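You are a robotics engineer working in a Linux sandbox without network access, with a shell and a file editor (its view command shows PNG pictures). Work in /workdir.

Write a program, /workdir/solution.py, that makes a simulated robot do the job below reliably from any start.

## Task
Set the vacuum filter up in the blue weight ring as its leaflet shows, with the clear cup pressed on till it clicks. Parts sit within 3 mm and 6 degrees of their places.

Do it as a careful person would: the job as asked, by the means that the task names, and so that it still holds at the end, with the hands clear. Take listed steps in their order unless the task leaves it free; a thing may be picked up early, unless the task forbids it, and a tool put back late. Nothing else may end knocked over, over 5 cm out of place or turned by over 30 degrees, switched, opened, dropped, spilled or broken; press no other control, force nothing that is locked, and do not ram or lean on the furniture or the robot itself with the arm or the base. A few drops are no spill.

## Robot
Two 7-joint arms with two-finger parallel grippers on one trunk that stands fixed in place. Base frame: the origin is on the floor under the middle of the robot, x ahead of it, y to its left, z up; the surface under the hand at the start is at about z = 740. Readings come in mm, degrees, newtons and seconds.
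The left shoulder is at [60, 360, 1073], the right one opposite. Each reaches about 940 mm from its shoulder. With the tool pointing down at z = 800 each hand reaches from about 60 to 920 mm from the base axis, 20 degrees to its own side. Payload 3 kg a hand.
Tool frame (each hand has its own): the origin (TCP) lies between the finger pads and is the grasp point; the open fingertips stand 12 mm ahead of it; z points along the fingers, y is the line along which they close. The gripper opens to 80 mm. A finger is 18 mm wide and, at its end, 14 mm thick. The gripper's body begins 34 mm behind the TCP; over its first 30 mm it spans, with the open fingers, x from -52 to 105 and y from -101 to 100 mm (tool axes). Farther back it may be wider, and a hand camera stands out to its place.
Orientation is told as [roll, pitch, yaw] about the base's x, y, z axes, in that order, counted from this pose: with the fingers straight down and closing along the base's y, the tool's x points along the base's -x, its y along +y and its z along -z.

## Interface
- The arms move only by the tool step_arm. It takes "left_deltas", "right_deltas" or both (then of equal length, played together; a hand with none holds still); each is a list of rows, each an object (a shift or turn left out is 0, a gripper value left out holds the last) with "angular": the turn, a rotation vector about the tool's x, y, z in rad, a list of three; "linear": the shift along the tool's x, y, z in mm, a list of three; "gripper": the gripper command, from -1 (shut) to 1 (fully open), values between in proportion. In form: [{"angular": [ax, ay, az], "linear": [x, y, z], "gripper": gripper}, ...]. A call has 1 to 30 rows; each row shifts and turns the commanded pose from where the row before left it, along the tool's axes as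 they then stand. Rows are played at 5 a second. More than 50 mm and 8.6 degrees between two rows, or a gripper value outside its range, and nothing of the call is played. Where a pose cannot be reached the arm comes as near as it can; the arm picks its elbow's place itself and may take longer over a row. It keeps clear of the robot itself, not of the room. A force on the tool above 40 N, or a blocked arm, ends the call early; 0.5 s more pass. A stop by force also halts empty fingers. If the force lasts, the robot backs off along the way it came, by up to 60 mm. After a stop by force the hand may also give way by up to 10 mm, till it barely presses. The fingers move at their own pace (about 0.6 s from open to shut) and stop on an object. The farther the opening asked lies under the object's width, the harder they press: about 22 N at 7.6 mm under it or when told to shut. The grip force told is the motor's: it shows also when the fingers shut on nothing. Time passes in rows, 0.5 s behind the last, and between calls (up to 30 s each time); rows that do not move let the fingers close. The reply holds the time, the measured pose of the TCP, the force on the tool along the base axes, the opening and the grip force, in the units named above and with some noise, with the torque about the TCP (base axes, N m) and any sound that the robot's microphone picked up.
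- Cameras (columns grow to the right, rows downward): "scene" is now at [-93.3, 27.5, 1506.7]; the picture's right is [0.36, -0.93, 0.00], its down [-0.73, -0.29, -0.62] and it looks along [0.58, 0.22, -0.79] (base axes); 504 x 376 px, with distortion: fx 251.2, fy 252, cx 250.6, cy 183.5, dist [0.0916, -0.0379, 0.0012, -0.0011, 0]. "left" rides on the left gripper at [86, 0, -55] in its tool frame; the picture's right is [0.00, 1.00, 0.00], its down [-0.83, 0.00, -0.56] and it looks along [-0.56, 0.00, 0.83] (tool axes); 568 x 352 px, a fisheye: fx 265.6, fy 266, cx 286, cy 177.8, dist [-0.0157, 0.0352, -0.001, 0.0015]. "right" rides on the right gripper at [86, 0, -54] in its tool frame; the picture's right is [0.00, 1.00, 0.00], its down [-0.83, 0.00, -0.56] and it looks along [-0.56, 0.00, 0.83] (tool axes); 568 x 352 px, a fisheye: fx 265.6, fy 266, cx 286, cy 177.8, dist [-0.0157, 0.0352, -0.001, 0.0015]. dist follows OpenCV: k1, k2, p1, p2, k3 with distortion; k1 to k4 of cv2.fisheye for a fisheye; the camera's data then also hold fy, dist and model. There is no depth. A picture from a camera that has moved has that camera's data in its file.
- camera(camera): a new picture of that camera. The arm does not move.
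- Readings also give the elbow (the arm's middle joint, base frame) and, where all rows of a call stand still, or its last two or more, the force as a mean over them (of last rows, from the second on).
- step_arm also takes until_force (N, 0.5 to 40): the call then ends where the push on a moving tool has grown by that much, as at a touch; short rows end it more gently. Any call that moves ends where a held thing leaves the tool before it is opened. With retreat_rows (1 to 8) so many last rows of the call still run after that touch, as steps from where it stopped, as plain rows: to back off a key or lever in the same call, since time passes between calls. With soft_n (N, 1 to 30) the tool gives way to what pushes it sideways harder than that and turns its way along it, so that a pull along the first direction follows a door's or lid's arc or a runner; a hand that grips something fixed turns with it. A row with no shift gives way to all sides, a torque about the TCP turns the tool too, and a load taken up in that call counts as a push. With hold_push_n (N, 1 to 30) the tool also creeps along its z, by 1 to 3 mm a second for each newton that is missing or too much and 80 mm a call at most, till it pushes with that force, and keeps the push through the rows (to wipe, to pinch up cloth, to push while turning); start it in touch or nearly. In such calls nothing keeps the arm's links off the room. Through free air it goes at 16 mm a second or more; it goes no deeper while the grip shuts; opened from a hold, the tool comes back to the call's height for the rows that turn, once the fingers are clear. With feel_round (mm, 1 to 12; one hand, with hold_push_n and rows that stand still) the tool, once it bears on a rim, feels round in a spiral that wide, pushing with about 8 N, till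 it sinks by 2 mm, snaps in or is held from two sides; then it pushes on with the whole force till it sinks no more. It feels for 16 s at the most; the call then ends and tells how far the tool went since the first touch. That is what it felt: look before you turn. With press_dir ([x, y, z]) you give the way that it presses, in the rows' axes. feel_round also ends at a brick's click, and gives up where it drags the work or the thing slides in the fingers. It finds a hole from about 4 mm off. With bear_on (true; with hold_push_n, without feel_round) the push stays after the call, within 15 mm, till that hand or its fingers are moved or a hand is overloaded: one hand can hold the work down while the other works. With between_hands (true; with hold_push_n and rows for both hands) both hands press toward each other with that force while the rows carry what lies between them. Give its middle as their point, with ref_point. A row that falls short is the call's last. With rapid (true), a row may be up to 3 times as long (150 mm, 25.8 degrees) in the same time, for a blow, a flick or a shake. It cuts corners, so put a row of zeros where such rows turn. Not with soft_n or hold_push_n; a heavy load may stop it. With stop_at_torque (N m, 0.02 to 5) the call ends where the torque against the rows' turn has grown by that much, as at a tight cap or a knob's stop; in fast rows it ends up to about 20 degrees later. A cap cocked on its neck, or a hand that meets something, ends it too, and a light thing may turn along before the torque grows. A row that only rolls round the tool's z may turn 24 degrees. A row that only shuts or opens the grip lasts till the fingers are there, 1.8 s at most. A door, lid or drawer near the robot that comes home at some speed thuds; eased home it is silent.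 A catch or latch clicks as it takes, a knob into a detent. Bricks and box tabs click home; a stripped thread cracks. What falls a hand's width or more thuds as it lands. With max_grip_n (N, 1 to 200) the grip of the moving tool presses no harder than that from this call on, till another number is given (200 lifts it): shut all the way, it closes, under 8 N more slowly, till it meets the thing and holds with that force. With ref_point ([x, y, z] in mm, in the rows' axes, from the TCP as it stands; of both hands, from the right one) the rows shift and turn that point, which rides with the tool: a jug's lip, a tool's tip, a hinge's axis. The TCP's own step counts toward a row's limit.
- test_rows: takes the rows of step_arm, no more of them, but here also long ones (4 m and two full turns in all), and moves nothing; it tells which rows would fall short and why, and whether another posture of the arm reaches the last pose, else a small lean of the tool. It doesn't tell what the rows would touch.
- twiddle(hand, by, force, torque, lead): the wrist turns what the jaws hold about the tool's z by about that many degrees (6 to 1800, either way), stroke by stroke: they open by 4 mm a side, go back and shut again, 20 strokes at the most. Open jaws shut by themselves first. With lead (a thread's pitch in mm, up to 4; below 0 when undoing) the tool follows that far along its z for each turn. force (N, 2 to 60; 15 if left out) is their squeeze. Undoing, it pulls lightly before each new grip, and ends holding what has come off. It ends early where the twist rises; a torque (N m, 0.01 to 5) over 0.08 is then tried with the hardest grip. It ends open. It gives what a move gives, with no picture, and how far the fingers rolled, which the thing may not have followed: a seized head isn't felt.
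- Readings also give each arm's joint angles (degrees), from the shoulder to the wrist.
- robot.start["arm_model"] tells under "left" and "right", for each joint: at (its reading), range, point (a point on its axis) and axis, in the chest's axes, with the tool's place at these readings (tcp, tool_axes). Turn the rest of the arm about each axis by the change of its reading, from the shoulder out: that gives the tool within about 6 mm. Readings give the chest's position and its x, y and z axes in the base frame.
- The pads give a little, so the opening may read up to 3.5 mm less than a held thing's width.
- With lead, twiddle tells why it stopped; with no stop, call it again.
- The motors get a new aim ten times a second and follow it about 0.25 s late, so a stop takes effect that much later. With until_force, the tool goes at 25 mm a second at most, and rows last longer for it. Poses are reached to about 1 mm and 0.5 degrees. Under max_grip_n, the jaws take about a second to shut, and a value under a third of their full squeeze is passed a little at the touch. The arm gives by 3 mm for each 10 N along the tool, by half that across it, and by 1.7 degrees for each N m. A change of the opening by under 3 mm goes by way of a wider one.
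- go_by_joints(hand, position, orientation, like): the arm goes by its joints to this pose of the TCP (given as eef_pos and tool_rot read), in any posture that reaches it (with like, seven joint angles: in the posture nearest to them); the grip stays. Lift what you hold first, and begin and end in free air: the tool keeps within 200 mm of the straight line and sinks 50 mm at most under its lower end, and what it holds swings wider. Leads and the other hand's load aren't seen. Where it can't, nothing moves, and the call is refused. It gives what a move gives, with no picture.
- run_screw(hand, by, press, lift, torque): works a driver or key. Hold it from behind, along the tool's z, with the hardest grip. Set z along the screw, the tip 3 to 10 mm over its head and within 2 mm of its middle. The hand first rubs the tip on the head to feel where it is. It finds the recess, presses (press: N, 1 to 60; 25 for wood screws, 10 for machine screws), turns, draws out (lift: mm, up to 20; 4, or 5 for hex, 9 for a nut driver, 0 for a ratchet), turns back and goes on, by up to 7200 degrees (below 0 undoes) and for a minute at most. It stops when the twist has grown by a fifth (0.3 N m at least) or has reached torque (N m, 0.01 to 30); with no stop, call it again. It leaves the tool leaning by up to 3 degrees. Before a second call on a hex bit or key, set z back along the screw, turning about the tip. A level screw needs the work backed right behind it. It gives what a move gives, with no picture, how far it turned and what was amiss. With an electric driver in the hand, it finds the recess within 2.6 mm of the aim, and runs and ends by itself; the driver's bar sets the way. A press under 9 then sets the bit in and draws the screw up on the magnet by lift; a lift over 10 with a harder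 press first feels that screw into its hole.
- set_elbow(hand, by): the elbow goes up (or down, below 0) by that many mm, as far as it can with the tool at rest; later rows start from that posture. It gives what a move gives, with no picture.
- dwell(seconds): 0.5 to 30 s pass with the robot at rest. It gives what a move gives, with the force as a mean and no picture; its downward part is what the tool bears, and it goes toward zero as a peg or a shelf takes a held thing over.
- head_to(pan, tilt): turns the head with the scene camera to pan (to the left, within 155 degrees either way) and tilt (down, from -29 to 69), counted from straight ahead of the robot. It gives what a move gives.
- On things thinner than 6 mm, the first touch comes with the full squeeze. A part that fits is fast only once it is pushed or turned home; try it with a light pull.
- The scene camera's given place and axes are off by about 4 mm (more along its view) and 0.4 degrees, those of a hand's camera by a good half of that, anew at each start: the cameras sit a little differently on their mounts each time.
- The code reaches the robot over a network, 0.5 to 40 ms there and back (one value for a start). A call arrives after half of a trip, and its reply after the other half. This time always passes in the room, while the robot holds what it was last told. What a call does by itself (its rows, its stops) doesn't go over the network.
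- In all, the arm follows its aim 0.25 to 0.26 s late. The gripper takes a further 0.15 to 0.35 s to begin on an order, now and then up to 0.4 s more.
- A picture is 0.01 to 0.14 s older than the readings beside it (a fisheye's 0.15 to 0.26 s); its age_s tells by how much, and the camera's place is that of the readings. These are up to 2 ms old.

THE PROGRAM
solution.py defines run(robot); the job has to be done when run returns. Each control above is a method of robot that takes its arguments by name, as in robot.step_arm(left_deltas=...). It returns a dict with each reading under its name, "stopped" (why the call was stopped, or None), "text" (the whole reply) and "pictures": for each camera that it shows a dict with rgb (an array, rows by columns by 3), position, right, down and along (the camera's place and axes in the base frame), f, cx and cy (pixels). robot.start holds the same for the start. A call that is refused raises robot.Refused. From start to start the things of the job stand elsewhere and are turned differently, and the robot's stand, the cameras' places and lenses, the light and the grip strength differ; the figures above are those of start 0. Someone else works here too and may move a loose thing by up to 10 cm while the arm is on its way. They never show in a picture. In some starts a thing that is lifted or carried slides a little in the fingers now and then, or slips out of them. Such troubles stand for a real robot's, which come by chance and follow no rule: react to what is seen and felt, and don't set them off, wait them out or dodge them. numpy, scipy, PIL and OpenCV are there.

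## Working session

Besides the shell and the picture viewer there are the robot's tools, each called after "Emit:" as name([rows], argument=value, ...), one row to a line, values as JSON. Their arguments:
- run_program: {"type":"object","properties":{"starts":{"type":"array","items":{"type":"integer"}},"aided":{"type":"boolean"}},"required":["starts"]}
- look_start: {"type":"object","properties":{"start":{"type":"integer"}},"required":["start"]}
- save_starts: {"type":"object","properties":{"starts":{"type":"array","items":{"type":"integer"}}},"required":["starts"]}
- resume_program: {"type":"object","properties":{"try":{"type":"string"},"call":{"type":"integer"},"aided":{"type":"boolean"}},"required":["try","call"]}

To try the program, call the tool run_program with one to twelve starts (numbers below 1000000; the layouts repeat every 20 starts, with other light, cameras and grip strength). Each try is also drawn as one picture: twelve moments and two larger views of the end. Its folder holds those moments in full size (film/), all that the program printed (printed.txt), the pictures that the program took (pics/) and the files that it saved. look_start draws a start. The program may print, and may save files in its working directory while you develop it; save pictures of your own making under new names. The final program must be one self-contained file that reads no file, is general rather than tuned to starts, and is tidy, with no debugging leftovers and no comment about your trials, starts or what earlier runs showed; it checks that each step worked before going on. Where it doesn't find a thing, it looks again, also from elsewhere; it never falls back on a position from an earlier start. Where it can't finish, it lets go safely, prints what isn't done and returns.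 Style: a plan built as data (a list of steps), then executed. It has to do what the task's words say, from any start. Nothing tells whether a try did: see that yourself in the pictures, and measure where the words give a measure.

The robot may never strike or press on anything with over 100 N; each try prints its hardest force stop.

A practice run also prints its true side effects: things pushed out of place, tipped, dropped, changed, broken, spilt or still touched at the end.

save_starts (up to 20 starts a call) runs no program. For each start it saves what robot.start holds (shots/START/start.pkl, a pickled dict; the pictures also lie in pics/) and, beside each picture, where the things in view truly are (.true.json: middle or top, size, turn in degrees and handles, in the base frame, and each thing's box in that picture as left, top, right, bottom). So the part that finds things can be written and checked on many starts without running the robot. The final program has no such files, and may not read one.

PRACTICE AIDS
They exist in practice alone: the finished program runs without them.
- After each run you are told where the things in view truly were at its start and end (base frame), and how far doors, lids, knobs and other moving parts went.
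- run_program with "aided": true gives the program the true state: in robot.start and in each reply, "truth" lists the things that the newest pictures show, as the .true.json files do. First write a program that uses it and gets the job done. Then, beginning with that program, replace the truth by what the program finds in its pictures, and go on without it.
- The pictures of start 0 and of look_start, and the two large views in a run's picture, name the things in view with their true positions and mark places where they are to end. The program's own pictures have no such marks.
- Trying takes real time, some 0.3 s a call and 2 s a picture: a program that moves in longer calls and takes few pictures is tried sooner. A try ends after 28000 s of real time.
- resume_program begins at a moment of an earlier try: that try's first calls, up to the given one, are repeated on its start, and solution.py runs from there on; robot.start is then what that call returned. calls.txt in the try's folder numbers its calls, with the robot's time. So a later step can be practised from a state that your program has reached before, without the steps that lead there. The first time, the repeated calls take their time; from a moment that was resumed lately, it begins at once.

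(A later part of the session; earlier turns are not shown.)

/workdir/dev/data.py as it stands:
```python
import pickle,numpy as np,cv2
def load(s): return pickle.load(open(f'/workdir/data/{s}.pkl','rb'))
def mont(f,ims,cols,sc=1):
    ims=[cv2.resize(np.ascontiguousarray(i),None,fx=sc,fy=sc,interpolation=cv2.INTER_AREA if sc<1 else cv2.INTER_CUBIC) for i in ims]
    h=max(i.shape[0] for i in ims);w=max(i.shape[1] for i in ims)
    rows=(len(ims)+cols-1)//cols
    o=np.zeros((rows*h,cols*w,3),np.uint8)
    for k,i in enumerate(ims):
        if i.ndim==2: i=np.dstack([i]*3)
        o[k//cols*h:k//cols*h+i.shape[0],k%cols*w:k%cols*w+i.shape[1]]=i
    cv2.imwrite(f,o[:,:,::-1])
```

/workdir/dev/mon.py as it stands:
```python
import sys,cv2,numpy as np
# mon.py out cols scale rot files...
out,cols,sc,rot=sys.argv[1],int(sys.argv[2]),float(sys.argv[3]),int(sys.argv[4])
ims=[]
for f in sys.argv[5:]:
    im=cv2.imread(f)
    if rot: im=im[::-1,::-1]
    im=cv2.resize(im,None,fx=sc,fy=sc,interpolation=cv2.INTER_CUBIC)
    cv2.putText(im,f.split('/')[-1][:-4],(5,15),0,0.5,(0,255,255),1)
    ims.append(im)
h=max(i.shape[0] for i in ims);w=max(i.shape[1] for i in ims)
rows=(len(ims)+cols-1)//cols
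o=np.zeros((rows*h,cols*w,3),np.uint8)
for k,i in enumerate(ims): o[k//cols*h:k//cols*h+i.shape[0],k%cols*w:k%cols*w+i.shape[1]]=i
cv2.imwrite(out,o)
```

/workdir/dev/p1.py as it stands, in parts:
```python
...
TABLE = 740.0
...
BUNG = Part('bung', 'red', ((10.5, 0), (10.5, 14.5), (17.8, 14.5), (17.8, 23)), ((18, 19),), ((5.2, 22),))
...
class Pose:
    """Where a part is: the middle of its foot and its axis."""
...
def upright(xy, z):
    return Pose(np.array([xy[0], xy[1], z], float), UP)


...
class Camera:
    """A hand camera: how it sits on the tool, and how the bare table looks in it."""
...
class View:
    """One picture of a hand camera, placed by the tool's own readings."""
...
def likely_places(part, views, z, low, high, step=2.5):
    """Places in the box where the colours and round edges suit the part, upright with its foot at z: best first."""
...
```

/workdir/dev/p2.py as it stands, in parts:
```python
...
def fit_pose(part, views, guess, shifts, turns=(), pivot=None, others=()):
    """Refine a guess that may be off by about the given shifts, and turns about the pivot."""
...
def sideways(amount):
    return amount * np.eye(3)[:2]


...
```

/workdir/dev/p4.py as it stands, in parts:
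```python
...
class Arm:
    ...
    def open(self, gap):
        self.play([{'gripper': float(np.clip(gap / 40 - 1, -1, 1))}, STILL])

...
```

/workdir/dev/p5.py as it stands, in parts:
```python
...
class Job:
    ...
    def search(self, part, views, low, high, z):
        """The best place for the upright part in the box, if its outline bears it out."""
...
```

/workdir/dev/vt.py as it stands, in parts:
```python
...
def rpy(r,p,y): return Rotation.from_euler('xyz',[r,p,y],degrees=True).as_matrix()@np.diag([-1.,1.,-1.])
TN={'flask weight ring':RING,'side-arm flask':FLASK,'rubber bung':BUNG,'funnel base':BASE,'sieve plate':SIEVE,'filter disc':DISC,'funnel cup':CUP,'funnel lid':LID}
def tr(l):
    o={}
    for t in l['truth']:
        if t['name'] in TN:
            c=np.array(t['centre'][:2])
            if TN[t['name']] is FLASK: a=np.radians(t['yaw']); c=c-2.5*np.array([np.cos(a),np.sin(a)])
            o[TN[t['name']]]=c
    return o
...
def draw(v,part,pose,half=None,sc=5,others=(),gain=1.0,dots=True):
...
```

Emit:
run_program(starts=[45,46,47,48,49,50,51,52,53,54,55,56], aided=true)

```text
start 45: the program ran to its end; ended at 408 s after 269 calls; force stops 0; side effects: none; picture: runs/015_start45/film.png
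truly, at the start (base frame, mm): flask weight ring middle [434.0, -119.0, 753.0], turned 11.0 degrees; side-arm flask middle [576.0, -68.0, 792.0], turned 144.0 degrees; rubber bung middle [287.0, -148.0, 751.0], turned 5.0 degrees; funnel base middle [592.0, -287.0, 776.0], turned -99.0 degrees; sieve plate middle [515.0, -275.0, 792.0], turned -99.0 degrees; filter disc middle [441.0, -263.0, 793.0], turned -99.0 degrees; funnel lid middle [311.0, 207.0, 753.0], turned -125.0 degrees; funnel cup middle [393.0, 68.0, 774.0], turned -92.0 degrees; slotted rotor middle [574.0, 230.0, 782.0], turned -90.0 degrees; pump vane middle [522.0, 230.0, 771.0], turned -90.0 degrees; pump vane middle [475.0, 230.0, 771.0], turned -90.0 degrees; rotor stand middle [500.0, 230.0, 753.0], turned -90.0 degrees; shipping label middle [515.0, -500.0, 815.0], turned -90.0 degrees; exhaust poppet middle [426.0, 230.0, 757.0], turned -90.0 degrees; vacuum filter leaflet middle [758.0, -45.0, 873.0], turned -89.0 degrees; label feeder middle [541.0, -500.0, 777.0], turned -90.0 degrees
truly, at the end (base frame, mm): flask weight ring middle [434.0, -119.0, 753.0], turned 11.0 degrees; side-arm flask middle [432.0, -117.0, 800.0], turned 141.0 degrees; rubber bung middle [435.0, -120.0, 849.0], turned -11.0 degrees; funnel base middle [435.0, -120.0, 861.0], turned -84.0 degrees; filter disc middle [435.0, -120.0, 891.0], turned -110.0 degrees; funnel lid middle [435.0, -120.0, 956.0], turned -109.0 degrees; funnel cup middle [435.0, -120.0, 916.0], turned -83.0 degrees; shipping label middle [515.0, -500.0, 815.0], turned -90.0 degrees; heads jar middle [390.0, -535.0, 761.0], turned -90.0 degrees; main jar middle [390.0, -455.0, 761.0], turned -90.0 degrees; brass thumb nut middle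 [395.0, 465.0, 748.0], turned -90.0 degrees; inlet strainer middle [330.0, 440.0, 752.0], turned -90.0 degrees; cold pack middle [305.0, -490.0, 751.0], turned -90.0 degrees; stator cover middle [370.0, 580.0, 750.0], turned -90.0 degrees; brass thumb nut middle [395.0, 405.0, 748.0], turned -90.0 degrees; tails jar middle [420.0, -375.0, 761.0], turned -90.0 degrees
truly, parts that move: brown carton left wall turns from 90 (shut) to 0 (open) degrees: 2 at the start, 2 to 2 on the way, 2 at the end

start 46: the program ran to its end; ended at 398 s after 267 calls; force stops 0; side effects: none; picture: runs/015_start46/film.png
truly, at the start (base frame, mm): flask weight ring middle [615.0, -116.0, 753.0], turned -98.0 degrees; side-arm flask middle [491.0, -196.0, 792.0], turned 82.0 degrees; rubber bung middle [735.0, -180.0, 751.0], turned 161.0 degrees; funnel base middle [753.0, -292.0, 776.0], turned -96.0 degrees; sieve plate middle [676.0, -284.0, 792.0], turned -96.0 degrees; filter disc middle [601.0, -275.0, 793.0], turned -96.0 degrees; funnel lid middle [533.0, 54.0, 753.0], turned -136.0 degrees; funnel cup middle [747.0, -18.0, 774.0], turned -97.0 degrees; pump vane middle [625.0, 230.0, 771.0], turned -90.0 degrees; exhaust poppet middle [576.0, 230.0, 757.0], turned -90.0 degrees; pump vane middle [672.0, 230.0, 771.0], turned -90.0 degrees; rotor stand middle [650.0, 230.0, 753.0], turned -90.0 degrees; slotted rotor middle [724.0, 230.0, 782.0], turned -90.0 degrees; tails jar middle [570.0, -375.0, 761.0], turned -90.0 degrees; drive coupling middle [545.0, 340.0, 750.0], turned -90.0 degrees; exhaust cap middle [480.0, 360.0, 755.0], turned -90.0 degrees
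truly, at the end (base frame, mm): flask weight ring middle [615.0, -116.0, 753.0], turned -98.0 degrees; side-arm flask middle [614.0, -113.0, 800.0], turned 85.0 degrees; rubber bung middle [614.0, -116.0, 849.0], turned 109.0 degrees; funnel base middle [613.0, -116.0, 861.0], turned -88.0 degrees; sieve plate middle [613.0, -115.0, 886.0], turned -88.0 degrees; filter disc middle [614.0, -117.0, 891.0], turned -41.0 degrees; funnel lid middle [613.0, -116.0, 956.0], turned -143.0 degrees; funnel cup middle [613.0, -116.0, 916.0], turned -99.0 degrees; cold pack middle [455.0, -490.0, 751.0], turned -90.0 degrees; inlet strainer middle [480.0, 440.0, 752.0], turned -90.0 degrees; heads jar middle [540.0, -535.0, 761.0], turned -90.0 degrees; main jar middle [540.0, -455.0, 761.0], turned -90.0 degrees; exhaust cap middle [480.0, 360.0, 755.0], turned -90.0 degrees; brass thumb nut middle [545.0, 465.0, 748.0], turned -90.0 degrees; stator cover middle [520.0, 580.0, 750.0], turned -90.0 degrees; brass thumb nut middle [545.0, 405.0, 748.0], turned -90.0 degrees
truly, parts that move: brown carton left bottom flap turns from 90 (shut) to 0 (open) degrees: 0 at the start, 0 to 0 on the way, 0 at the end; brown carton front bottom flap turns from 90 (shut) to 0 (open) degrees: 0 at the start, 0 to 0 on the way, 0 at the end

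start 47: the program ran to its end; ended at 400 s after 264 calls; force stops 0; side effects: none; picture: runs/015_start47/film.png
truly, at the start (base frame, mm): flask weight ring middle [609.0, 42.0, 753.0], turned -10.0 degrees; side-arm flask middle [744.0, 168.0, 792.0], turned 81.0 degrees; rubber bung middle [483.0, 148.0, 751.0], turned 13.0 degrees; funnel base middle [635.0, -128.0, 776.0], turned -92.0 degrees; sieve plate middle [557.0, -126.0, 792.0], turned -92.0 degrees; filter disc middle [482.0, -124.0, 793.0], turned -92.0 degrees; funnel lid middle [539.0, 278.0, 753.0], turned 12.0 degrees; funnel cup middle [594.0, 174.0, 774.0], turned -34.0 degrees; pump vane middle [625.0, 380.0, 771.0], turned -90.0 degrees; exhaust poppet middle [576.0, 380.0, 757.0], turned -90.0 degrees; pump vane middle [672.0, 380.0, 771.0], turned -90.0 degrees; drive coupling middle [545.0, 490.0, 750.0], turned -90.0 degrees; exhaust cap middle [480.0, 510.0, 755.0], turned -90.0 degrees; rotor stand middle [650.0, 380.0, 753.0], turned -90.0 degrees; funnel stand middle [557.0, -126.0, 765.0], turned -92.0 degrees; slotted rotor middle [724.0, 380.0, 782.0], turned -90.0 degrees
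truly, at the end (base frame, mm): flask weight ring middle [609.0, 42.0, 753.0], turned -10.0 degrees; side-arm flask middle [609.0, 44.0, 800.0], turned 77.0 degrees; rubber bung middle [609.0, 41.0, 849.0], turned -9.0 degrees; funnel base middle [609.0, 42.0, 861.0], turned -107.0 degrees; filter disc middle [609.0, 41.0, 891.0], turned -83.0 degrees; funnel lid middle [608.0, 41.0, 956.0], turned -29.0 degrees; funnel cup middle [609.0, 42.0, 916.0], turned -15.0 degrees; exhaust cap middle [480.0, 510.0, 755.0], turned -90.0 degrees; brown carton left bottom flap middle [478.0, -545.0, 748.0], turned to 0.0 degrees (shut 90.0, open 0.0); inlet strainer middle [480.0, 590.0, 752.0], turned -90.0 degrees; brown carton front bottom flap middle [474.0, -575.0, 742.0], turned to 0.0 degrees (shut 90.0, open 0.0); drive coupling middle [545.0, 490.0, 750.0], turned -90.0 degrees; cold pack middle [455.0, -340.0, 751.0], turned -90.0 degrees; brass thumb nut middle [545.0, 555.0, 748.0], turned -90.0 degrees; heads jar middle [540.0, -385.0, 761.0], turned -90.0 degrees; brown carton left wall middle [565.0, -545.0, 748.0], turned to 2.0 degrees (shut 90.0, open 0.0)
truly, parts that move: brown carton left bottom flap turns from 90 (shut) to 0 (open) degrees: 0 at the start, 0 to 0 on the way, 0 at the end; brown carton front bottom flap turns from 90 (shut) to 0 (open) degrees: 0 at the start, 0 to 0 on the way, 0 at the end; brown carton left wall turns from 90 (shut) to 0 (open) degrees: 2 at the start, 2 to 2 on the way, 2 at the end

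start 48: the program ran to its end; ended at 406 s after 270 calls; force stops 0; side effects: none; picture: runs/015_start48/film.png
truly, at the start (base frame, mm): flask weight ring middle [489.0, -50.0, 753.0], turned 165.0 degrees; side-arm flask middle [662.0, 4.0, 792.0], turned -168.0 degrees; rubber bung middle [731.0, -183.0, 751.0], turned -4.0 degrees; funnel base middle [661.0, -251.0, 776.0], turned -103.0 degrees; sieve plate middle [585.0, -233.0, 792.0], turned -103.0 degrees; filter disc middle [512.0, -216.0, 793.0], turned -103.0 degrees; funnel lid middle [512.0, 112.0, 753.0], turned -44.0 degrees; funnel cup middle [613.0, 139.0, 774.0], turned 76.0 degrees; shipping label middle [665.0, -450.0, 815.0], turned -90.0 degrees; tails jar middle [570.0, -325.0, 761.0], turned -90.0 degrees; main jar middle [540.0, -405.0, 761.0], turned -90.0 degrees; label feeder middle [691.0, -450.0, 777.0], turned -90.0 degrees; funnel stand middle [585.0, -233.0, 765.0], turned -103.0 degrees; heads jar middle [540.0, -485.0, 761.0], turned -90.0 degrees; cold pack middle [455.0, -440.0, 751.0], turned -90.0 degrees; exhaust poppet middle [576.0, 280.0, 757.0], turned -90.0 degrees
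truly, at the end (base frame, mm): flask weight ring middle [489.0, -50.0, 753.0], turned 165.0 degrees; side-arm flask middle [486.0, -50.0, 800.0], turned -168.0 degrees; rubber bung middle [489.0, -50.0, 849.0], turned -2.0 degrees; funnel base middle [490.0, -50.0, 861.0], turned -57.0 degrees; filter disc middle [489.0, -49.0, 891.0], turned -87.0 degrees; funnel lid middle [489.0, -49.0, 956.0], turned -59.0 degrees; funnel cup middle [490.0, -50.0, 916.0], turned 24.0 degrees; inlet strainer middle [480.0, 490.0, 752.0], turned -90.0 degrees; cold pack middle [455.0, -440.0, 751.0], turned -90.0 degrees; exhaust cap middle [480.0, 410.0, 755.0], turned -90.0 degrees; heads jar middle [540.0, -485.0, 761.0], turned -90.0 degrees; brass thumb nut middle [545.0, 515.0, 748.0], turned -90.0 degrees; main jar middle [540.0, -405.0, 761.0], turned -90.0 degrees; brass thumb nut middle [545.0, 455.0, 748.0], turned -90.0 degrees; brown carton left bottom flap middle [478.0, -645.0, 748.0], turned to 0.0 degrees (shut 90.0, open 0.0); drive coupling middle [545.0, 390.0, 750.0], turned -90.0 degrees
truly, parts that move: brown carton left bottom flap turns from 90 (shut) to 0 (open) degrees: 0 at the start, 0 to 0 on the way, 0 at the end; brown carton front bottom flap turns from 90 (shut) to 0 (open) degrees: 0 at the start, 0 to 0 on the way, 0 at the end; brown carton left wall turns from 90 (shut) to 0 (open) degrees: 2 at the start, 2 to 2 on the way, 2 at the end

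start 49: the program ran to its end; ended at 391 s after 255 calls; force stops 0; side effects: none; picture: runs/015_start49/film.png
truly, at the start (base frame, mm): flask weight ring middle [570.0, 90.0, 753.0], turned -101.0 degrees; side-arm flask middle [731.0, 105.0, 792.0], turned -130.0 degrees; rubber bung middle [384.0, 270.0, 751.0], turned 166.0 degrees; funnel base middle [591.0, -61.0, 776.0], turned -61.0 degrees; sieve plate middle [523.0, -99.0, 792.0], turned -61.0 degrees; filter disc middle [457.0, -135.0, 793.0], turned -61.0 degrees; funnel lid middle [474.0, 259.0, 753.0], turned 150.0 degrees; funnel cup middle [441.0, 146.0, 774.0], turned -54.0 degrees; funnel stand middle [523.0, -99.0, 765.0], turned -61.0 degrees; tails jar middle [520.0, -225.0, 761.0], turned -90.0 degrees; pump vane middle [575.0, 380.0, 771.0], turned -90.0 degrees; pump vane middle [622.0, 380.0, 771.0], turned -90.0 degrees; exhaust poppet middle [526.0, 380.0, 757.0], turned -90.0 degrees; slotted rotor middle [674.0, 380.0, 782.0], turned -90.0 degrees; rotor stand middle [600.0, 380.0, 753.0], turned -90.0 degrees; main jar middle [490.0, -305.0, 761.0], turned -90.0 degrees
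truly, at the end (base frame, mm): flask weight ring middle [570.0, 90.0, 753.0], turned -101.0 degrees; side-arm flask middle [568.0, 88.0, 800.0], turned -137.0 degrees; rubber bung middle [571.0, 90.0, 849.0], turned -155.0 degrees; funnel base middle [571.0, 90.0, 861.0], turned -65.0 degrees; filter disc middle [571.0, 91.0, 891.0], turned -46.0 degrees; funnel lid middle [571.0, 90.0, 956.0], turned 116.0 degrees; funnel cup middle [571.0, 90.0, 916.0], turned -52.0 degrees; exhaust cap middle [430.0, 510.0, 755.0], turned -90.0 degrees; brown carton left bottom flap middle [428.0, -545.0, 748.0], turned to 0.0 degrees (shut 90.0, open 0.0); inlet strainer middle [430.0, 590.0, 752.0], turned -90.0 degrees; drive coupling middle [495.0, 490.0, 750.0], turned -90.0 degrees; brown carton front bottom flap middle [424.0, -575.0, 742.0], turned to 0.0 degrees (shut 90.0, open 0.0); brass thumb nut middle [495.0, 555.0, 748.0], turned -90.0 degrees; heads jar middle [490.0, -385.0, 761.0], turned -90.0 degrees; brown carton left wall middle [515.0, -545.0, 748.0], turned to 2.0 degrees (shut 90.0, open 0.0); brass thumb nut middle [495.0, 615.0, 748.0], turned -90.0 degrees
truly, parts that move: brown carton left bottom flap turns from 90 (shut) to 0 (open) degrees: 0 at the start, 0 to 0 on the way, 0 at the end; brown carton front bottom flap turns from 90 (shut) to 0 (open) degrees: 0 at the start, 0 to 0 on the way, 0 at the end; brown carton left wall turns from 90 (shut) to 0 (open) degrees: 2 at the start, 2 to 2 on the way, 2 at the end

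start 50: the program ran to its end; ended at 425 s after 279 calls; force stops 0; side effects: none; picture: runs/015_start50/film.png
truly, at the start (base frame, mm): flask weight ring middle [570.0, -49.0, 753.0], turned 89.0 degrees; side-arm flask middle [476.0, 161.0, 792.0], turned -50.0 degrees; rubber bung middle [367.0, 144.0, 751.0], turned -139.0 degrees; funnel base middle [538.0, -215.0, 776.0], turned -105.0 degrees; sieve plate middle [462.0, -196.0, 792.0], turned -105.0 degrees; filter disc middle [390.0, -176.0, 793.0], turned -105.0 degrees; funnel lid middle [360.0, -37.0, 753.0], turned -128.0 degrees; funnel cup middle [320.0, 246.0, 774.0], turned -95.0 degrees; tails jar middle [420.0, -325.0, 761.0], turned -90.0 degrees; shipping label middle [515.0, -450.0, 815.0], turned -90.0 degrees; funnel stand middle [462.0, -196.0, 765.0], turned -105.0 degrees; pump vane middle [475.0, 280.0, 771.0], turned -90.0 degrees; pump vane middle [522.0, 280.0, 771.0], turned -90.0 degrees; main jar middle [390.0, -405.0, 761.0], turned -90.0 degrees; slotted rotor middle [574.0, 280.0, 782.0], turned -90.0 degrees; label feeder middle [541.0, -450.0, 777.0], turned -90.0 degrees
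truly, at the end (base frame, mm): flask weight ring middle [570.0, -49.0, 753.0], turned 89.0 degrees; side-arm flask middle [572.0, -51.0, 800.0], turned -53.0 degrees; rubber bung middle [571.0, -49.0, 849.0], turned -177.0 degrees; funnel base middle [571.0, -49.0, 861.0], turned -101.0 degrees; filter disc middle [571.0, -49.0, 891.0], turned -95.0 degrees; funnel lid middle [571.0, -50.0, 956.0], turned -124.0 degrees; funnel cup middle [571.0, -49.0, 916.0], turned -101.0 degrees; shipping label middle [515.0, -450.0, 815.0], turned -90.0 degrees; heads jar middle [390.0, -485.0, 761.0], turned -90.0 degrees; brass thumb nut middle [395.0, 515.0, 748.0], turned -90.0 degrees; inlet strainer middle [330.0, 490.0, 752.0], turned -90.0 degrees; main jar middle [390.0, -405.0, 761.0], turned -90.0 degrees; brass thumb nut middle [395.0, 455.0, 748.0], turned -90.0 degrees; exhaust cap middle [330.0, 410.0, 755.0], turned -90.0 degrees; cold pack middle [305.0, -440.0, 751.0], turned -90.0 degrees; pump block middle [490.0, 470.0, 775.0], turned -90.0 degrees
truly, parts that move: brown carton left wall turns from 90 (shut) to 0 (open) degrees: 2 at the start, 2 to 2 on the way, 2 at the end; brown carton left bottom flap turns from 90 (shut) to 0 (open) degrees: 0 at the start, 0 to 0 on the way, 0 at the end

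start 51: the program ran to its end; ended at 286 s after 183 calls; force stops 0; side effects: none; picture: runs/015_start51/film.png
truly, at the start (base frame, mm): flask weight ring middle [408.0, 112.0, 753.0], turned -57.0 degrees; side-arm flask middle [375.0, -57.0, 792.0], turned -52.0 degrees; rubber bung middle [402.0, 264.0, 751.0], turned -93.0 degrees; funnel base middle [532.0, -175.0, 776.0], turned -80.0 degrees; sieve plate middle [456.0, -188.0, 792.0], turned -80.0 degrees; filter disc middle [382.0, -201.0, 793.0], turned -80.0 degrees; funnel lid middle [569.0, 127.0, 753.0], turned -116.0 degrees; funnel cup middle [552.0, -79.0, 774.0], turned 45.0 degrees; pump vane middle [475.0, 330.0, 771.0], turned -90.0 degrees; pump vane middle [522.0, 330.0, 771.0], turned -90.0 degrees; exhaust poppet middle [426.0, 330.0, 757.0], turned -90.0 degrees; slotted rotor middle [574.0, 330.0, 782.0], turned -90.0 degrees; rotor stand middle [500.0, 330.0, 753.0], turned -90.0 degrees; drive coupling middle [395.0, 440.0, 750.0], turned -90.0 degrees; shipping label middle [515.0, -400.0, 815.0], turned -90.0 degrees; exhaust cap middle [330.0, 460.0, 755.0], turned -90.0 degrees
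truly, at the end (base frame, mm): flask weight ring middle [408.0, 112.0, 753.0], turned -57.0 degrees; side-arm flask middle [409.0, 110.0, 800.0], turned -45.0 degrees; rubber bung middle [408.0, 112.0, 849.0], turned -108.0 degrees; funnel base middle [408.0, 112.0, 861.0], turned -76.0 degrees; sieve plate middle [498.0, -102.0, 742.0], turned 138.0 degrees; filter disc middle [382.0, -201.0, 793.0], turned -80.0 degrees; funnel lid middle [569.0, 127.0, 753.0], turned -116.0 degrees; funnel cup middle [552.0, -79.0, 774.0], turned 45.0 degrees; shipping label middle [515.0, -400.0, 815.0], turned -90.0 degrees; heads jar middle [390.0, -435.0, 761.0], turned -90.0 degrees; brown carton left wall middle [415.0, -595.0, 748.0], turned to 2.0 degrees (shut 90.0, open 0.0); brown carton left bottom flap middle [328.0, -595.0, 748.0], turned to 0.0 degrees (shut 90.0, open 0.0); main jar middle [390.0, -355.0, 761.0], turned -90.0 degrees; cold pack middle [305.0, -390.0, 751.0], turned -90.0 degrees; label feeder middle [541.0, -400.0, 777.0], turned -90.0 degrees; brown carton middle [415.0, -625.0, 742.0], turned -90.0 degrees
truly, parts that move: brown carton left wall turns from 90 (shut) to 0 (open) degrees: 2 at the start, 2 to 2 on the way, 2 at the end; brown carton left bottom flap turns from 90 (shut) to 0 (open) degrees: 0 at the start, 0 to 0 on the way, 0 at the end
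<run_path>.Setback: the left arm was stopped: stopped in row 13 (left hand): the held thing left the tool; the commanded pose is now the measured one

start 52: the program ran to its end; ended at 393 s after 254 calls; force stops 0; side effects: none; picture: runs/015_start52/film.png
truly, at the start (base frame, mm): flask weight ring middle [522.0, 8.0, 753.0], turned 6.0 degrees; side-arm flask middle [579.0, 244.0, 792.0], turned 79.0 degrees; rubber bung middle [364.0, 50.0, 751.0], turned -91.0 degrees; funnel base middle [612.0, -135.0, 776.0], turned -87.0 degrees; sieve plate middle [534.0, -139.0, 792.0], turned -87.0 degrees; filter disc middle [459.0, -143.0, 793.0], turned -87.0 degrees; funnel lid middle [355.0, -22.0, 753.0], turned -147.0 degrees; funnel cup middle [429.0, 146.0, 774.0], turned 94.0 degrees; pump vane middle [525.0, 330.0, 771.0], turned -90.0 degrees; pump vane middle [572.0, 330.0, 771.0], turned -90.0 degrees; exhaust poppet middle [476.0, 330.0, 757.0], turned -90.0 degrees; tails jar middle [470.0, -275.0, 761.0], turned -90.0 degrees; rotor stand middle [550.0, 330.0, 753.0], turned -90.0 degrees; slotted rotor middle [624.0, 330.0, 782.0], turned -90.0 degrees; shipping label middle [565.0, -400.0, 815.0], turned -90.0 degrees; main jar middle [440.0, -355.0, 761.0], turned -90.0 degrees
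truly, at the end (base frame, mm): flask weight ring middle [522.0, 8.0, 753.0], turned 6.0 degrees; side-arm flask middle [524.0, 11.0, 800.0], turned 64.0 degrees; rubber bung middle [523.0, 9.0, 849.0], turned -81.0 degrees; funnel base middle [523.0, 9.0, 861.0], turned -80.0 degrees; filter disc middle [522.0, 9.0, 891.0], turned -52.0 degrees; funnel lid middle [523.0, 8.0, 956.0], turned -147.0 degrees; funnel cup middle [523.0, 9.0, 916.0], turned 87.0 degrees; exhaust cap middle [380.0, 460.0, 755.0], turned -90.0 degrees; inlet strainer middle [380.0, 540.0, 752.0], turned -90.0 degrees; heads jar middle [440.0, -435.0, 761.0], turned -90.0 degrees; brass thumb nut middle [445.0, 505.0, 748.0], turned -90.0 degrees; shipping label middle [565.0, -400.0, 815.0], turned -90.0 degrees; drive coupling middle [445.0, 440.0, 750.0], turned -90.0 degrees; brass thumb nut middle [445.0, 565.0, 748.0], turned -90.0 degrees; brown carton left bottom flap middle [378.0, -595.0, 748.0], turned to 0.0 degrees (shut 90.0, open 0.0); cold pack middle [355.0, -390.0, 751.0], turned -90.0 degrees
truly, parts that move: brown carton left bottom flap turns from 90 (shut) to 0 (open) degrees: 0 at the start, 0 to 0 on the way, 0 at the end; brown carton left wall turns from 90 (shut) to 0 (open) degrees: 2 at the start, 2 to 2 on the way, 2 at the end; brown carton front bottom flap turns from 90 (shut) to 0 (open) degrees: 0 at the start, 0 to 0 on the way, 0 at the end

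start 53: the program ran to its end; ended at 413 s after 275 calls; force stops 0; side effects: none; picture: runs/015_start53/film.png
truly, at the start (base frame, mm): flask weight ring middle [455.0, -70.0, 753.0], turned 12.0 degrees; side-arm flask middle [632.0, 77.0, 792.0], turned 152.0 degrees; rubber bung middle [445.0, 158.0, 751.0], turned 124.0 degrees; funnel base middle [530.0, -224.0, 776.0], turned -68.0 degrees; sieve plate middle [458.0, -253.0, 792.0], turned -68.0 degrees; filter disc middle [388.0, -281.0, 793.0], turned -68.0 degrees; funnel lid middle [612.0, -89.0, 753.0], turned -106.0 degrees; funnel cup middle [658.0, -188.0, 774.0], turned -53.0 degrees; slotted rotor middle [624.0, 230.0, 782.0], turned -90.0 degrees; pump vane middle [572.0, 230.0, 771.0], turned -90.0 degrees; pump vane middle [525.0, 230.0, 771.0], turned -90.0 degrees; rotor stand middle [550.0, 230.0, 753.0], turned -90.0 degrees; exhaust poppet middle [476.0, 230.0, 757.0], turned -90.0 degrees; funnel stand middle [458.0, -253.0, 765.0], turned -68.0 degrees; tails jar middle [470.0, -375.0, 761.0], turned -90.0 degrees; shipping label middle [565.0, -500.0, 815.0], turned -90.0 degrees
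truly, at the end (base frame, mm): flask weight ring middle [455.0, -70.0, 753.0], turned 12.0 degrees; side-arm flask middle [452.0, -69.0, 800.0], turned 141.0 degrees; rubber bung middle [455.0, -70.0, 849.0], turned 97.0 degrees; funnel base middle [455.0, -70.0, 861.0], turned -67.0 degrees; sieve plate middle [455.0, -69.0, 886.0], turned -38.0 degrees; filter disc middle [456.0, -69.0, 891.0], turned -64.0 degrees; funnel lid middle [455.0, -69.0, 956.0], turned -85.0 degrees; funnel cup middle [455.0, -70.0, 916.0], turned -43.0 degrees; shipping label middle [565.0, -500.0, 815.0], turned -90.0 degrees; heads jar middle [440.0, -535.0, 761.0], turned -90.0 degrees; main jar middle [440.0, -455.0, 761.0], turned -90.0 degrees; cold pack middle [355.0, -490.0, 751.0], turned -90.0 degrees; inlet strainer middle [380.0, 440.0, 752.0], turned -90.0 degrees; brass thumb nut middle [445.0, 465.0, 748.0], turned -90.0 degrees; stator cover middle [420.0, 580.0, 750.0], turned -90.0 degrees; brass thumb nut middle [445.0, 405.0, 748.0], turned -90.0 degrees
truly, parts that move: brown carton left bottom flap turns from 90 (shut) to 0 (open) degrees: 0 at the start, 0 to 0 on the way, 0 at the end

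start 54: the program ran to its end; ended at 139 s after 85 calls; force stops 0; side effects: none; picture: runs/015_start54/film.png
truly, at the start (base frame, mm): flask weight ring middle [401.0, -110.0, 753.0], turned -115.0 degrees; side-arm flask middle [469.0, 47.0, 792.0], turned 129.0 degrees; rubber bung middle [571.0, -142.0, 751.0], turned -53.0 degrees; funnel base middle [473.0, -267.0, 776.0], turned -81.0 degrees; sieve plate middle [396.0, -278.0, 792.0], turned -81.0 degrees; filter disc middle [322.0, -289.0, 793.0], turned -81.0 degrees; funnel lid middle [648.0, 132.0, 753.0], turned 49.0 degrees; funnel cup middle [329.0, 52.0, 774.0], turned -17.0 degrees; slotted rotor middle [574.0, 230.0, 782.0], turned -90.0 degrees; funnel stand middle [396.0, -278.0, 765.0], turned -81.0 degrees; pump vane middle [522.0, 230.0, 771.0], turned -90.0 degrees; tails jar middle [420.0, -375.0, 761.0], turned -90.0 degrees; pump vane middle [475.0, 230.0, 771.0], turned -90.0 degrees; rotor stand middle [500.0, 230.0, 753.0], turned -90.0 degrees; shipping label middle [515.0, -500.0, 815.0], turned -90.0 degrees; exhaust poppet middle [426.0, 230.0, 757.0], turned -90.0 degrees
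truly, at the end (base frame, mm): flask weight ring middle [401.0, -110.0, 753.0], turned -115.0 degrees; side-arm flask middle [475.0, 45.0, 792.0], turned 128.0 degrees; rubber bung middle [571.0, -142.0, 751.0], turned -53.0 degrees; funnel base middle [473.0, -267.0, 776.0], turned -81.0 degrees; sieve plate middle [396.0, -278.0, 792.0], turned -81.0 degrees; filter disc middle [322.0, -289.0, 793.0], turned -81.0 degrees; funnel lid middle [648.0, 132.0, 753.0], turned 49.0 degrees; funnel cup middle [329.0, 52.0, 774.0], turned -17.0 degrees; shipping label middle [515.0, -500.0, 815.0], turned -90.0 degrees; pump vane middle [475.0, 230.0, 771.0], turned -90.0 degrees; heads jar middle [390.0, -535.0, 761.0], turned -90.0 degrees; pump vane middle [522.0, 230.0, 771.0], turned -90.0 degrees; main jar middle [390.0, -455.0, 761.0], turned -90.0 degrees; exhaust poppet middle [426.0, 230.0, 757.0], turned -90.0 degrees; slotted rotor middle [574.0, 230.0, 782.0], turned -90.0 degrees; cold pack middle [305.0, -490.0, 751.0], turned -90.0 degrees
truly, parts that move: brown carton left wall turns from 90 (shut) to 0 (open) degrees: 2 at the start, 2 to 2 on the way, 2 at the end
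<run_path>.Setback: the left arm was stopped: stopped in row 1 (left hand): the held thing left the tool; the commanded pose is now the measured one

start 55: the program ran to its end; ended at 37 s after 27 calls; force stops 0; side effects: none; picture: runs/015_start55/film.png
truly, at the start (base frame, mm): flask weight ring middle [372.0, 24.0, 753.0], turned 88.0 degrees; side-arm flask middle [537.0, 244.0, 792.0], turned -87.0 degrees; rubber bung middle [607.0, -58.0, 751.0], turned -176.0 degrees; funnel base middle [510.0, -132.0, 776.0], turned -91.0 degrees; sieve plate middle [432.0, -130.0, 792.0], turned -91.0 degrees; filter disc middle [357.0, -129.0, 793.0], turned -91.0 degrees; funnel lid middle [399.0, 145.0, 753.0], turned 48.0 degrees; funnel cup middle [524.0, 36.0, 774.0], turned -22.0 degrees; shipping label middle [515.0, -350.0, 815.0], turned -90.0 degrees; label feeder middle [541.0, -350.0, 777.0], turned -90.0 degrees; pump vane middle [475.0, 380.0, 771.0], turned -90.0 degrees; pump vane middle [522.0, 380.0, 771.0], turned -90.0 degrees; slotted rotor middle [574.0, 380.0, 782.0], turned -90.0 degrees; exhaust poppet middle [426.0, 380.0, 757.0], turned -90.0 degrees; rotor stand middle [500.0, 380.0, 753.0], turned -90.0 degrees; tails jar middle [420.0, -225.0, 761.0], turned -90.0 degrees
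truly, at the end (base frame, mm): flask weight ring middle [372.0, 24.0, 753.0], turned 88.0 degrees; side-arm flask middle [537.0, 244.0, 792.0], turned -87.0 degrees; rubber bung middle [607.0, -58.0, 751.0], turned -176.0 degrees; funnel base middle [510.0, -132.0, 776.0], turned -91.0 degrees; sieve plate middle [432.0, -130.0, 792.0], turned -91.0 degrees; filter disc middle [357.0, -129.0, 793.0], turned -91.0 degrees; funnel lid middle [399.0, 145.0, 753.0], turned 48.0 degrees; funnel cup middle [524.0, 36.0, 774.0], turned -22.0 degrees; shipping label middle [515.0, -350.0, 815.0], turned -90.0 degrees; label feeder middle [541.0, -350.0, 777.0], turned -90.0 degrees; exhaust cap middle [330.0, 510.0, 755.0], turned -90.0 degrees; drive coupling middle [395.0, 490.0, 750.0], turned -90.0 degrees; brass thumb nut middle [395.0, 555.0, 748.0], turned -90.0 degrees; inlet strainer middle [330.0, 590.0, 752.0], turned -90.0 degrees; exhaust poppet middle [426.0, 380.0, 757.0], turned -90.0 degrees; pump vane middle [475.0, 380.0, 771.0], turned -90.0 degrees
truly, parts that move: brown carton left wall turns from 90 (shut) to 0 (open) degrees: 2 at the start, 2 to 2 on the way, 2 at the end; brown carton left bottom flap turns from 90 (shut) to 0 (open) degrees: 0 at the start, 0 to 0 on the way, 0 at the end; brown carton front bottom flap turns from 90 (shut) to 0 (open) degrees: 0 at the start, 0 to 0 on the way, 0 at the end; brown carton left top flap turns from 90 (shut) to 0 (open) degrees: 0 at the start, 0 to 0 on the way, 0 at the end
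AttributeError: 'NoneType' object has no attribute 'foot'

start 56: the program ran to its end; ended at 405 s after 266 calls; force stops 0; side effects: none; picture: runs/015_start56/film.png
truly, at the start (base frame, mm): flask weight ring middle [490.0, -22.0, 753.0], turned 172.0 degrees; side-arm flask middle [542.0, 134.0, 792.0], turned 24.0 degrees; rubber bung middle [429.0, 179.0, 751.0], turned 55.0 degrees; funnel base middle [447.0, -208.0, 776.0], turned -84.0 degrees; sieve plate middle [370.0, -217.0, 792.0], turned -84.0 degrees; filter disc middle [295.0, -225.0, 793.0], turned -84.0 degrees; funnel lid middle [374.0, 98.0, 753.0], turned -149.0 degrees; funnel cup middle [312.0, -58.0, 774.0], turned -150.0 degrees; slotted rotor middle [574.0, 280.0, 782.0], turned -90.0 degrees; pump vane middle [522.0, 280.0, 771.0], turned -90.0 degrees; funnel stand middle [370.0, -217.0, 765.0], turned -84.0 degrees; pump vane middle [475.0, 280.0, 771.0], turned -90.0 degrees; rotor stand middle [500.0, 280.0, 753.0], turned -90.0 degrees; tails jar middle [420.0, -325.0, 761.0], turned -90.0 degrees; exhaust poppet middle [426.0, 280.0, 757.0], turned -90.0 degrees; vacuum filter leaflet middle [725.0, 22.0, 873.0], turned -87.0 degrees
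truly, at the end (base frame, mm): flask weight ring middle [490.0, -22.0, 753.0], turned 172.0 degrees; side-arm flask middle [493.0, -20.0, 800.0], turned 17.0 degrees; rubber bung middle [490.0, -21.0, 849.0], turned 27.0 degrees; funnel base middle [490.0, -20.0, 861.0], turned -50.0 degrees; filter disc middle [490.0, -20.0, 891.0], turned -67.0 degrees; funnel lid middle [490.0, -20.0, 956.0], turned -151.0 degrees; funnel cup middle [490.0, -20.0, 916.0], turned -143.0 degrees; shipping label middle [515.0, -450.0, 815.0], turned -90.0 degrees; heads jar middle [390.0, -485.0, 761.0], turned -90.0 degrees; inlet strainer middle [330.0, 490.0, 752.0], turned -90.0 degrees; brass thumb nut middle [395.0, 515.0, 748.0], turned -90.0 degrees; main jar middle [390.0, -405.0, 761.0], turned -90.0 degrees; brass thumb nut middle [395.0, 455.0, 748.0], turned -90.0 degrees; exhaust cap middle [330.0, 410.0, 755.0], turned -90.0 degrees; cold pack middle [305.0, -440.0, 751.0], turned -90.0 degrees; label feeder middle [541.0, -450.0, 777.0], turned -90.0 degrees
truly, parts that move: brown carton left wall turns from 90 (shut) to 0 (open) degrees: 2 at the start, 2 to 2 on the way, 2 at the end; brown carton left bottom flap turns from 90 (shut) to 0 (open) degrees: 0 at the start, 0 to 0 on the way, 0 at the end
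```

```bash
cd /workdir; for s in 51 54 55; do echo == $s; tail -22 runs/015_start$s/notes.txt | grep -v "^  File\|^    [a-z~^]\|Traceback" | cut -c1-260 | tail -8; done; cat > dev/hs.py <<'E'
import sys,re,numpy as np
for f in sys.argv[1:]:
    for l in open(f):
        m=re.search(r'(gripped|lifted|over) +(.*?) sup.*ttilt (\d+) holderr \[([^]]*)\]',l)
        if m:
            e=np.array(m.group(4).split(),float)
            if np.abs(e).max()>1.7 or int(m.group(3))>1: print(f.split('/')[1],l.strip()[:200])
        elif 'setback' in l or 'thud' in l: print(f.split('/')[1],l.strip()[:200])
E
python3 dev/hs.py runs/015_*/notes.txt
```

```text
== 51
   [call 172 t 272] ['heard: thud'] stopped in row 13 (left hand): the held thing left the tool; the comma [428.0, 53.1, 922.8] [379.1, -500.2, 1078.0]
 172 v31  setback  sieve       the left arm was stopped: stopped in row 13 (left hand): the held thing left the tool; the commanded pose is now the measured one
 177 v32  fallen   sieve       {'name': 'sieve plate', 'centre': [498.0, -102.0, 742.0], 'size': [44.0, 44.0, 4.0], 'yaw': 138.0, 'tilt': 180, 'foot_top_z': [740.0, 744.0]}
 180 v33  fallen   sieve       {'name': 'sieve plate', 'centre': [498.0, -102.0, 742.0], 'size': [44.0, 44.0, 4.0], 'yaw': 138.0, 'tilt': 180, 'foot_top_z': [740.0, 744.0]}
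 183 v34  fallen   sieve       {'name': 'sieve plate', 'centre': [498.0, -102.0, 742.0], 'size': [44.0, 44.0, 4.0], 'yaw': 138.0, 'tilt': 180, 'foot_top_z': [740.0, 744.0]}
         ~~~~^^^^^^^^^^^^
<run_path>.Setback: the left arm was stopped: stopped in row 13 (left hand): the held thing left the tool; the commanded pose is now the measured one

== 54
   [call 74 t 124] [] stopped in row 1 (left hand): the held thing left the tool; the comman [471.3, 44.4, 858.7] [377.0, -500.3, 1079.9]
  74 v16  setback  flask       the left arm was stopped: stopped in row 1 (left hand): the held thing left the tool; the commanded pose is now the measured one
  79 v17  fallen   flask       {'name': 'side-arm flask', 'centre': [475.0, 45.0, 792.0], 'size': [71.0, 66.0, 104.0], 'yaw': 128.0, 'tilt': 0, 'foot_top_z': [740.0, 844.0]}
  82 v18  fallen   flask       {'name': 'side-arm flask', 'centre': [475.0, 45.0, 792.0], 'size': [71.0, 66.0, 104.0], 'yaw': 128.0, 'tilt': 0, 'foot_top_z': [740.0, 844.0]}
  85 v19  fallen   flask       {'name': 'side-arm flask', 'centre': [475.0, 45.0, 792.0], 'size': [71.0, 66.0, 104.0], 'yaw': 128.0, 'tilt': 0, 'foot_top_z': [740.0, 844.0]}
         ~~~~^^^^^^^^^^^^
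<run_path>.Setback: the left arm was stopped: stopped in row 1 (left hand): the held thing left the tool; the commanded pose is now the measured one

== 55
         ~~~~^^^^^^^^^^^^
                   ~~~~~~~^^^^^^^^^^^^^^^^^^^^
                      ^^^^^^^^^
AttributeError: 'NoneType' object has no attribute 'foot'

015_start48 196 v38  lifted   filter disc sup 0.88/86 foot [ 512.2 -215.7  807.7] tilt 0.4 err [0.3 0.3 0.7] ttilt 0 holderr [-0.1 -0.2  3.4] shift [0.4 0.5 2.7] gap 42.1
015_start48 200 v39  over     filter disc sup 0.95/84 foot [488.5 -47.4 910.3] tilt 0.3 err [-0.5  0.6  1.3] ttilt 0 holderr [-0.2 -0.8  3.4] shift [1.3 0.6 2.1] gap 42.1
015_start51 140 v26  lifted   funnel base sup 0.79/167 foot [ 531.1 -174.3  789.8] tilt 1.1 err [-0.8  0.2  0.5] ttilt 1 holderr [-0.5  0.1  5.7] shift [ 0.4 -0.2  5.2] gap 57.4
015_start51 144 v27  over     funnel base sup 0.77/161 foot [410.6 110.4 876.3] tilt 0.4 err [ 0.5 -0.5 -1. ] ttilt 0 holderr [-0.3  0.5  4.9] shift [-1.6 -0.1  5.9] gap 57.4
015_start51 [call 172 t 272] ['heard: thud'] stopped in row 13 (left hand): the held thing left the tool; the comma [428.0, 53.1, 922.8] [379.1, -500.2, 1078.0]
015_start51 172 v31  setback  sieve       the left arm was stopped: stopped in row 13 (left hand): the held thing left the tool; the commanded pose is now the measured one
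015_start54 73 v16  lifted   flask       sup 0.40/300 foot [469.3  45.5 754.1] tilt 0.5 err [-6.8  2.2 14.1] ttilt 0 holderr [-5.2  2.  21.2] shift [ 1.9 -0.9  7.1] gap 0.0
015_start54 74 v16  setback  flask       the left arm was stopped: stopped in row 1 (left hand): the held thing left the tool; the commanded pose is now the measured one
```

```bash
cd /workdir; cat > dev/lv.py <<'E'
import sys,pickle; sys.path.insert(0,'/workdir/dev')
from vt import *
def logviews(run,cal=True):
    L=pickle.load(open(f'/workdir/runs/{run}/log.pkl','rb')); cams={'left':Camera(),'right':Camera()}; V=[]
    for l in L:
        c=cams[l['hand']]
        v=View(c,l['pic'],np.array(l['pos']),rpy(*l['rot']),l['gap']); v.T=tr(l); v.hand=l['hand']; v.notes=l['notes']; v.truth=l['truth']; v.call=l['call']; V.append(v)
        if cal: c.error=l['error']
    return V
E
cat > /tmp/a.py <<'E'
import sys; sys.path.insert(0,'/workdir/dev')
from lv import *
V=logviews('015_start55'); T={}
for v in V: T.update(v.T)
for p in TN.values():
    o=p.name
    for s,xy in likely_places(p,V,TABLE+p.rest,[220,-480],[860,520])[:3]:
        f=fit_pose(p,V,upright(xy,TABLE+p.rest),sideways(4)); o+=' | %.2f %.2f d%.0f'%(s,f.support,np.linalg.norm(xy-T[p]))
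    print(o)
print([v.camera.table_rgb for v in V[::3]])
E
python3 /tmp/a.py; ls runs/015_start55/pics; python3 dev/mon.py /tmp/m.png 3 0.75 1 runs/015_start55/pics/0[012]*_[lr]*.png
```

```text
weight ring | 1.69 0.53 d2 | 0.50 0.23 d418 | 0.44 0.21 d356
flask | 0.71 0.34 d4 | 0.43 0.33 d275 | 0.41 0.20 d170
bung | 1.66 0.64 d2 | 0.73 0.35 d285 | 0.66 0.31 d246
funnel base | 1.20 0.51 d3 | 0.77 0.19 d220 | 0.75 0.24 d248
sieve | 1.59 0.68 d0 | 1.26 0.44 d491 | 0.97 0.45 d251
filter disc | 1.55 0.71 d1 | 0.61 0.46 d161 | 0.58 0.61 d76
cup | 1.00 0.42 d1 | 0.54 0.29 d157 | 0.48 0.36 d166
lid | 1.80 0.67 d3 | 0.83 0.43 d124 | 0.78 0.31 d296
[array([125.28, 121.75, 119.07], dtype=float32), array([100.45, 100.45,  99.07], dtype=float32)]
000_left.json
000_left.png
000_right.json
000_right.png
000_scene.json
000_scene.png
011_left.json
011_left.png
014_left.json
014_left.png
018_left.json
018_left.png
026_right.json
026_right.png
029_right.json
029_right.png
033_right.json
033_right.png
```

```bash
cd /workdir; cat > /tmp/a.py <<'E'
import sys; sys.path.insert(0,'/workdir/dev')
from lv import *
ims=[]
for run in ('014_start42','014_start44','015_start51'):
    V=logviews(run); row=[]
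    for v in V:
        for n in v.notes:
            if n[1]=='bung' and n[0]=='over':
                row+= [draw(v,BUNG,Pose(*n[4]),half=75,dots=False),draw(v,BUNG,Pose(*n[4]),half=75),draw(v,BUNG,Pose(n[2],n[3]),half=75)]
    ims.append(np.hstack(row))
cv2.imwrite('/tmp/m.png',np.vstack(ims)[...,::-1])
E
python3 /tmp/a.py
```

```text
(no output)
```

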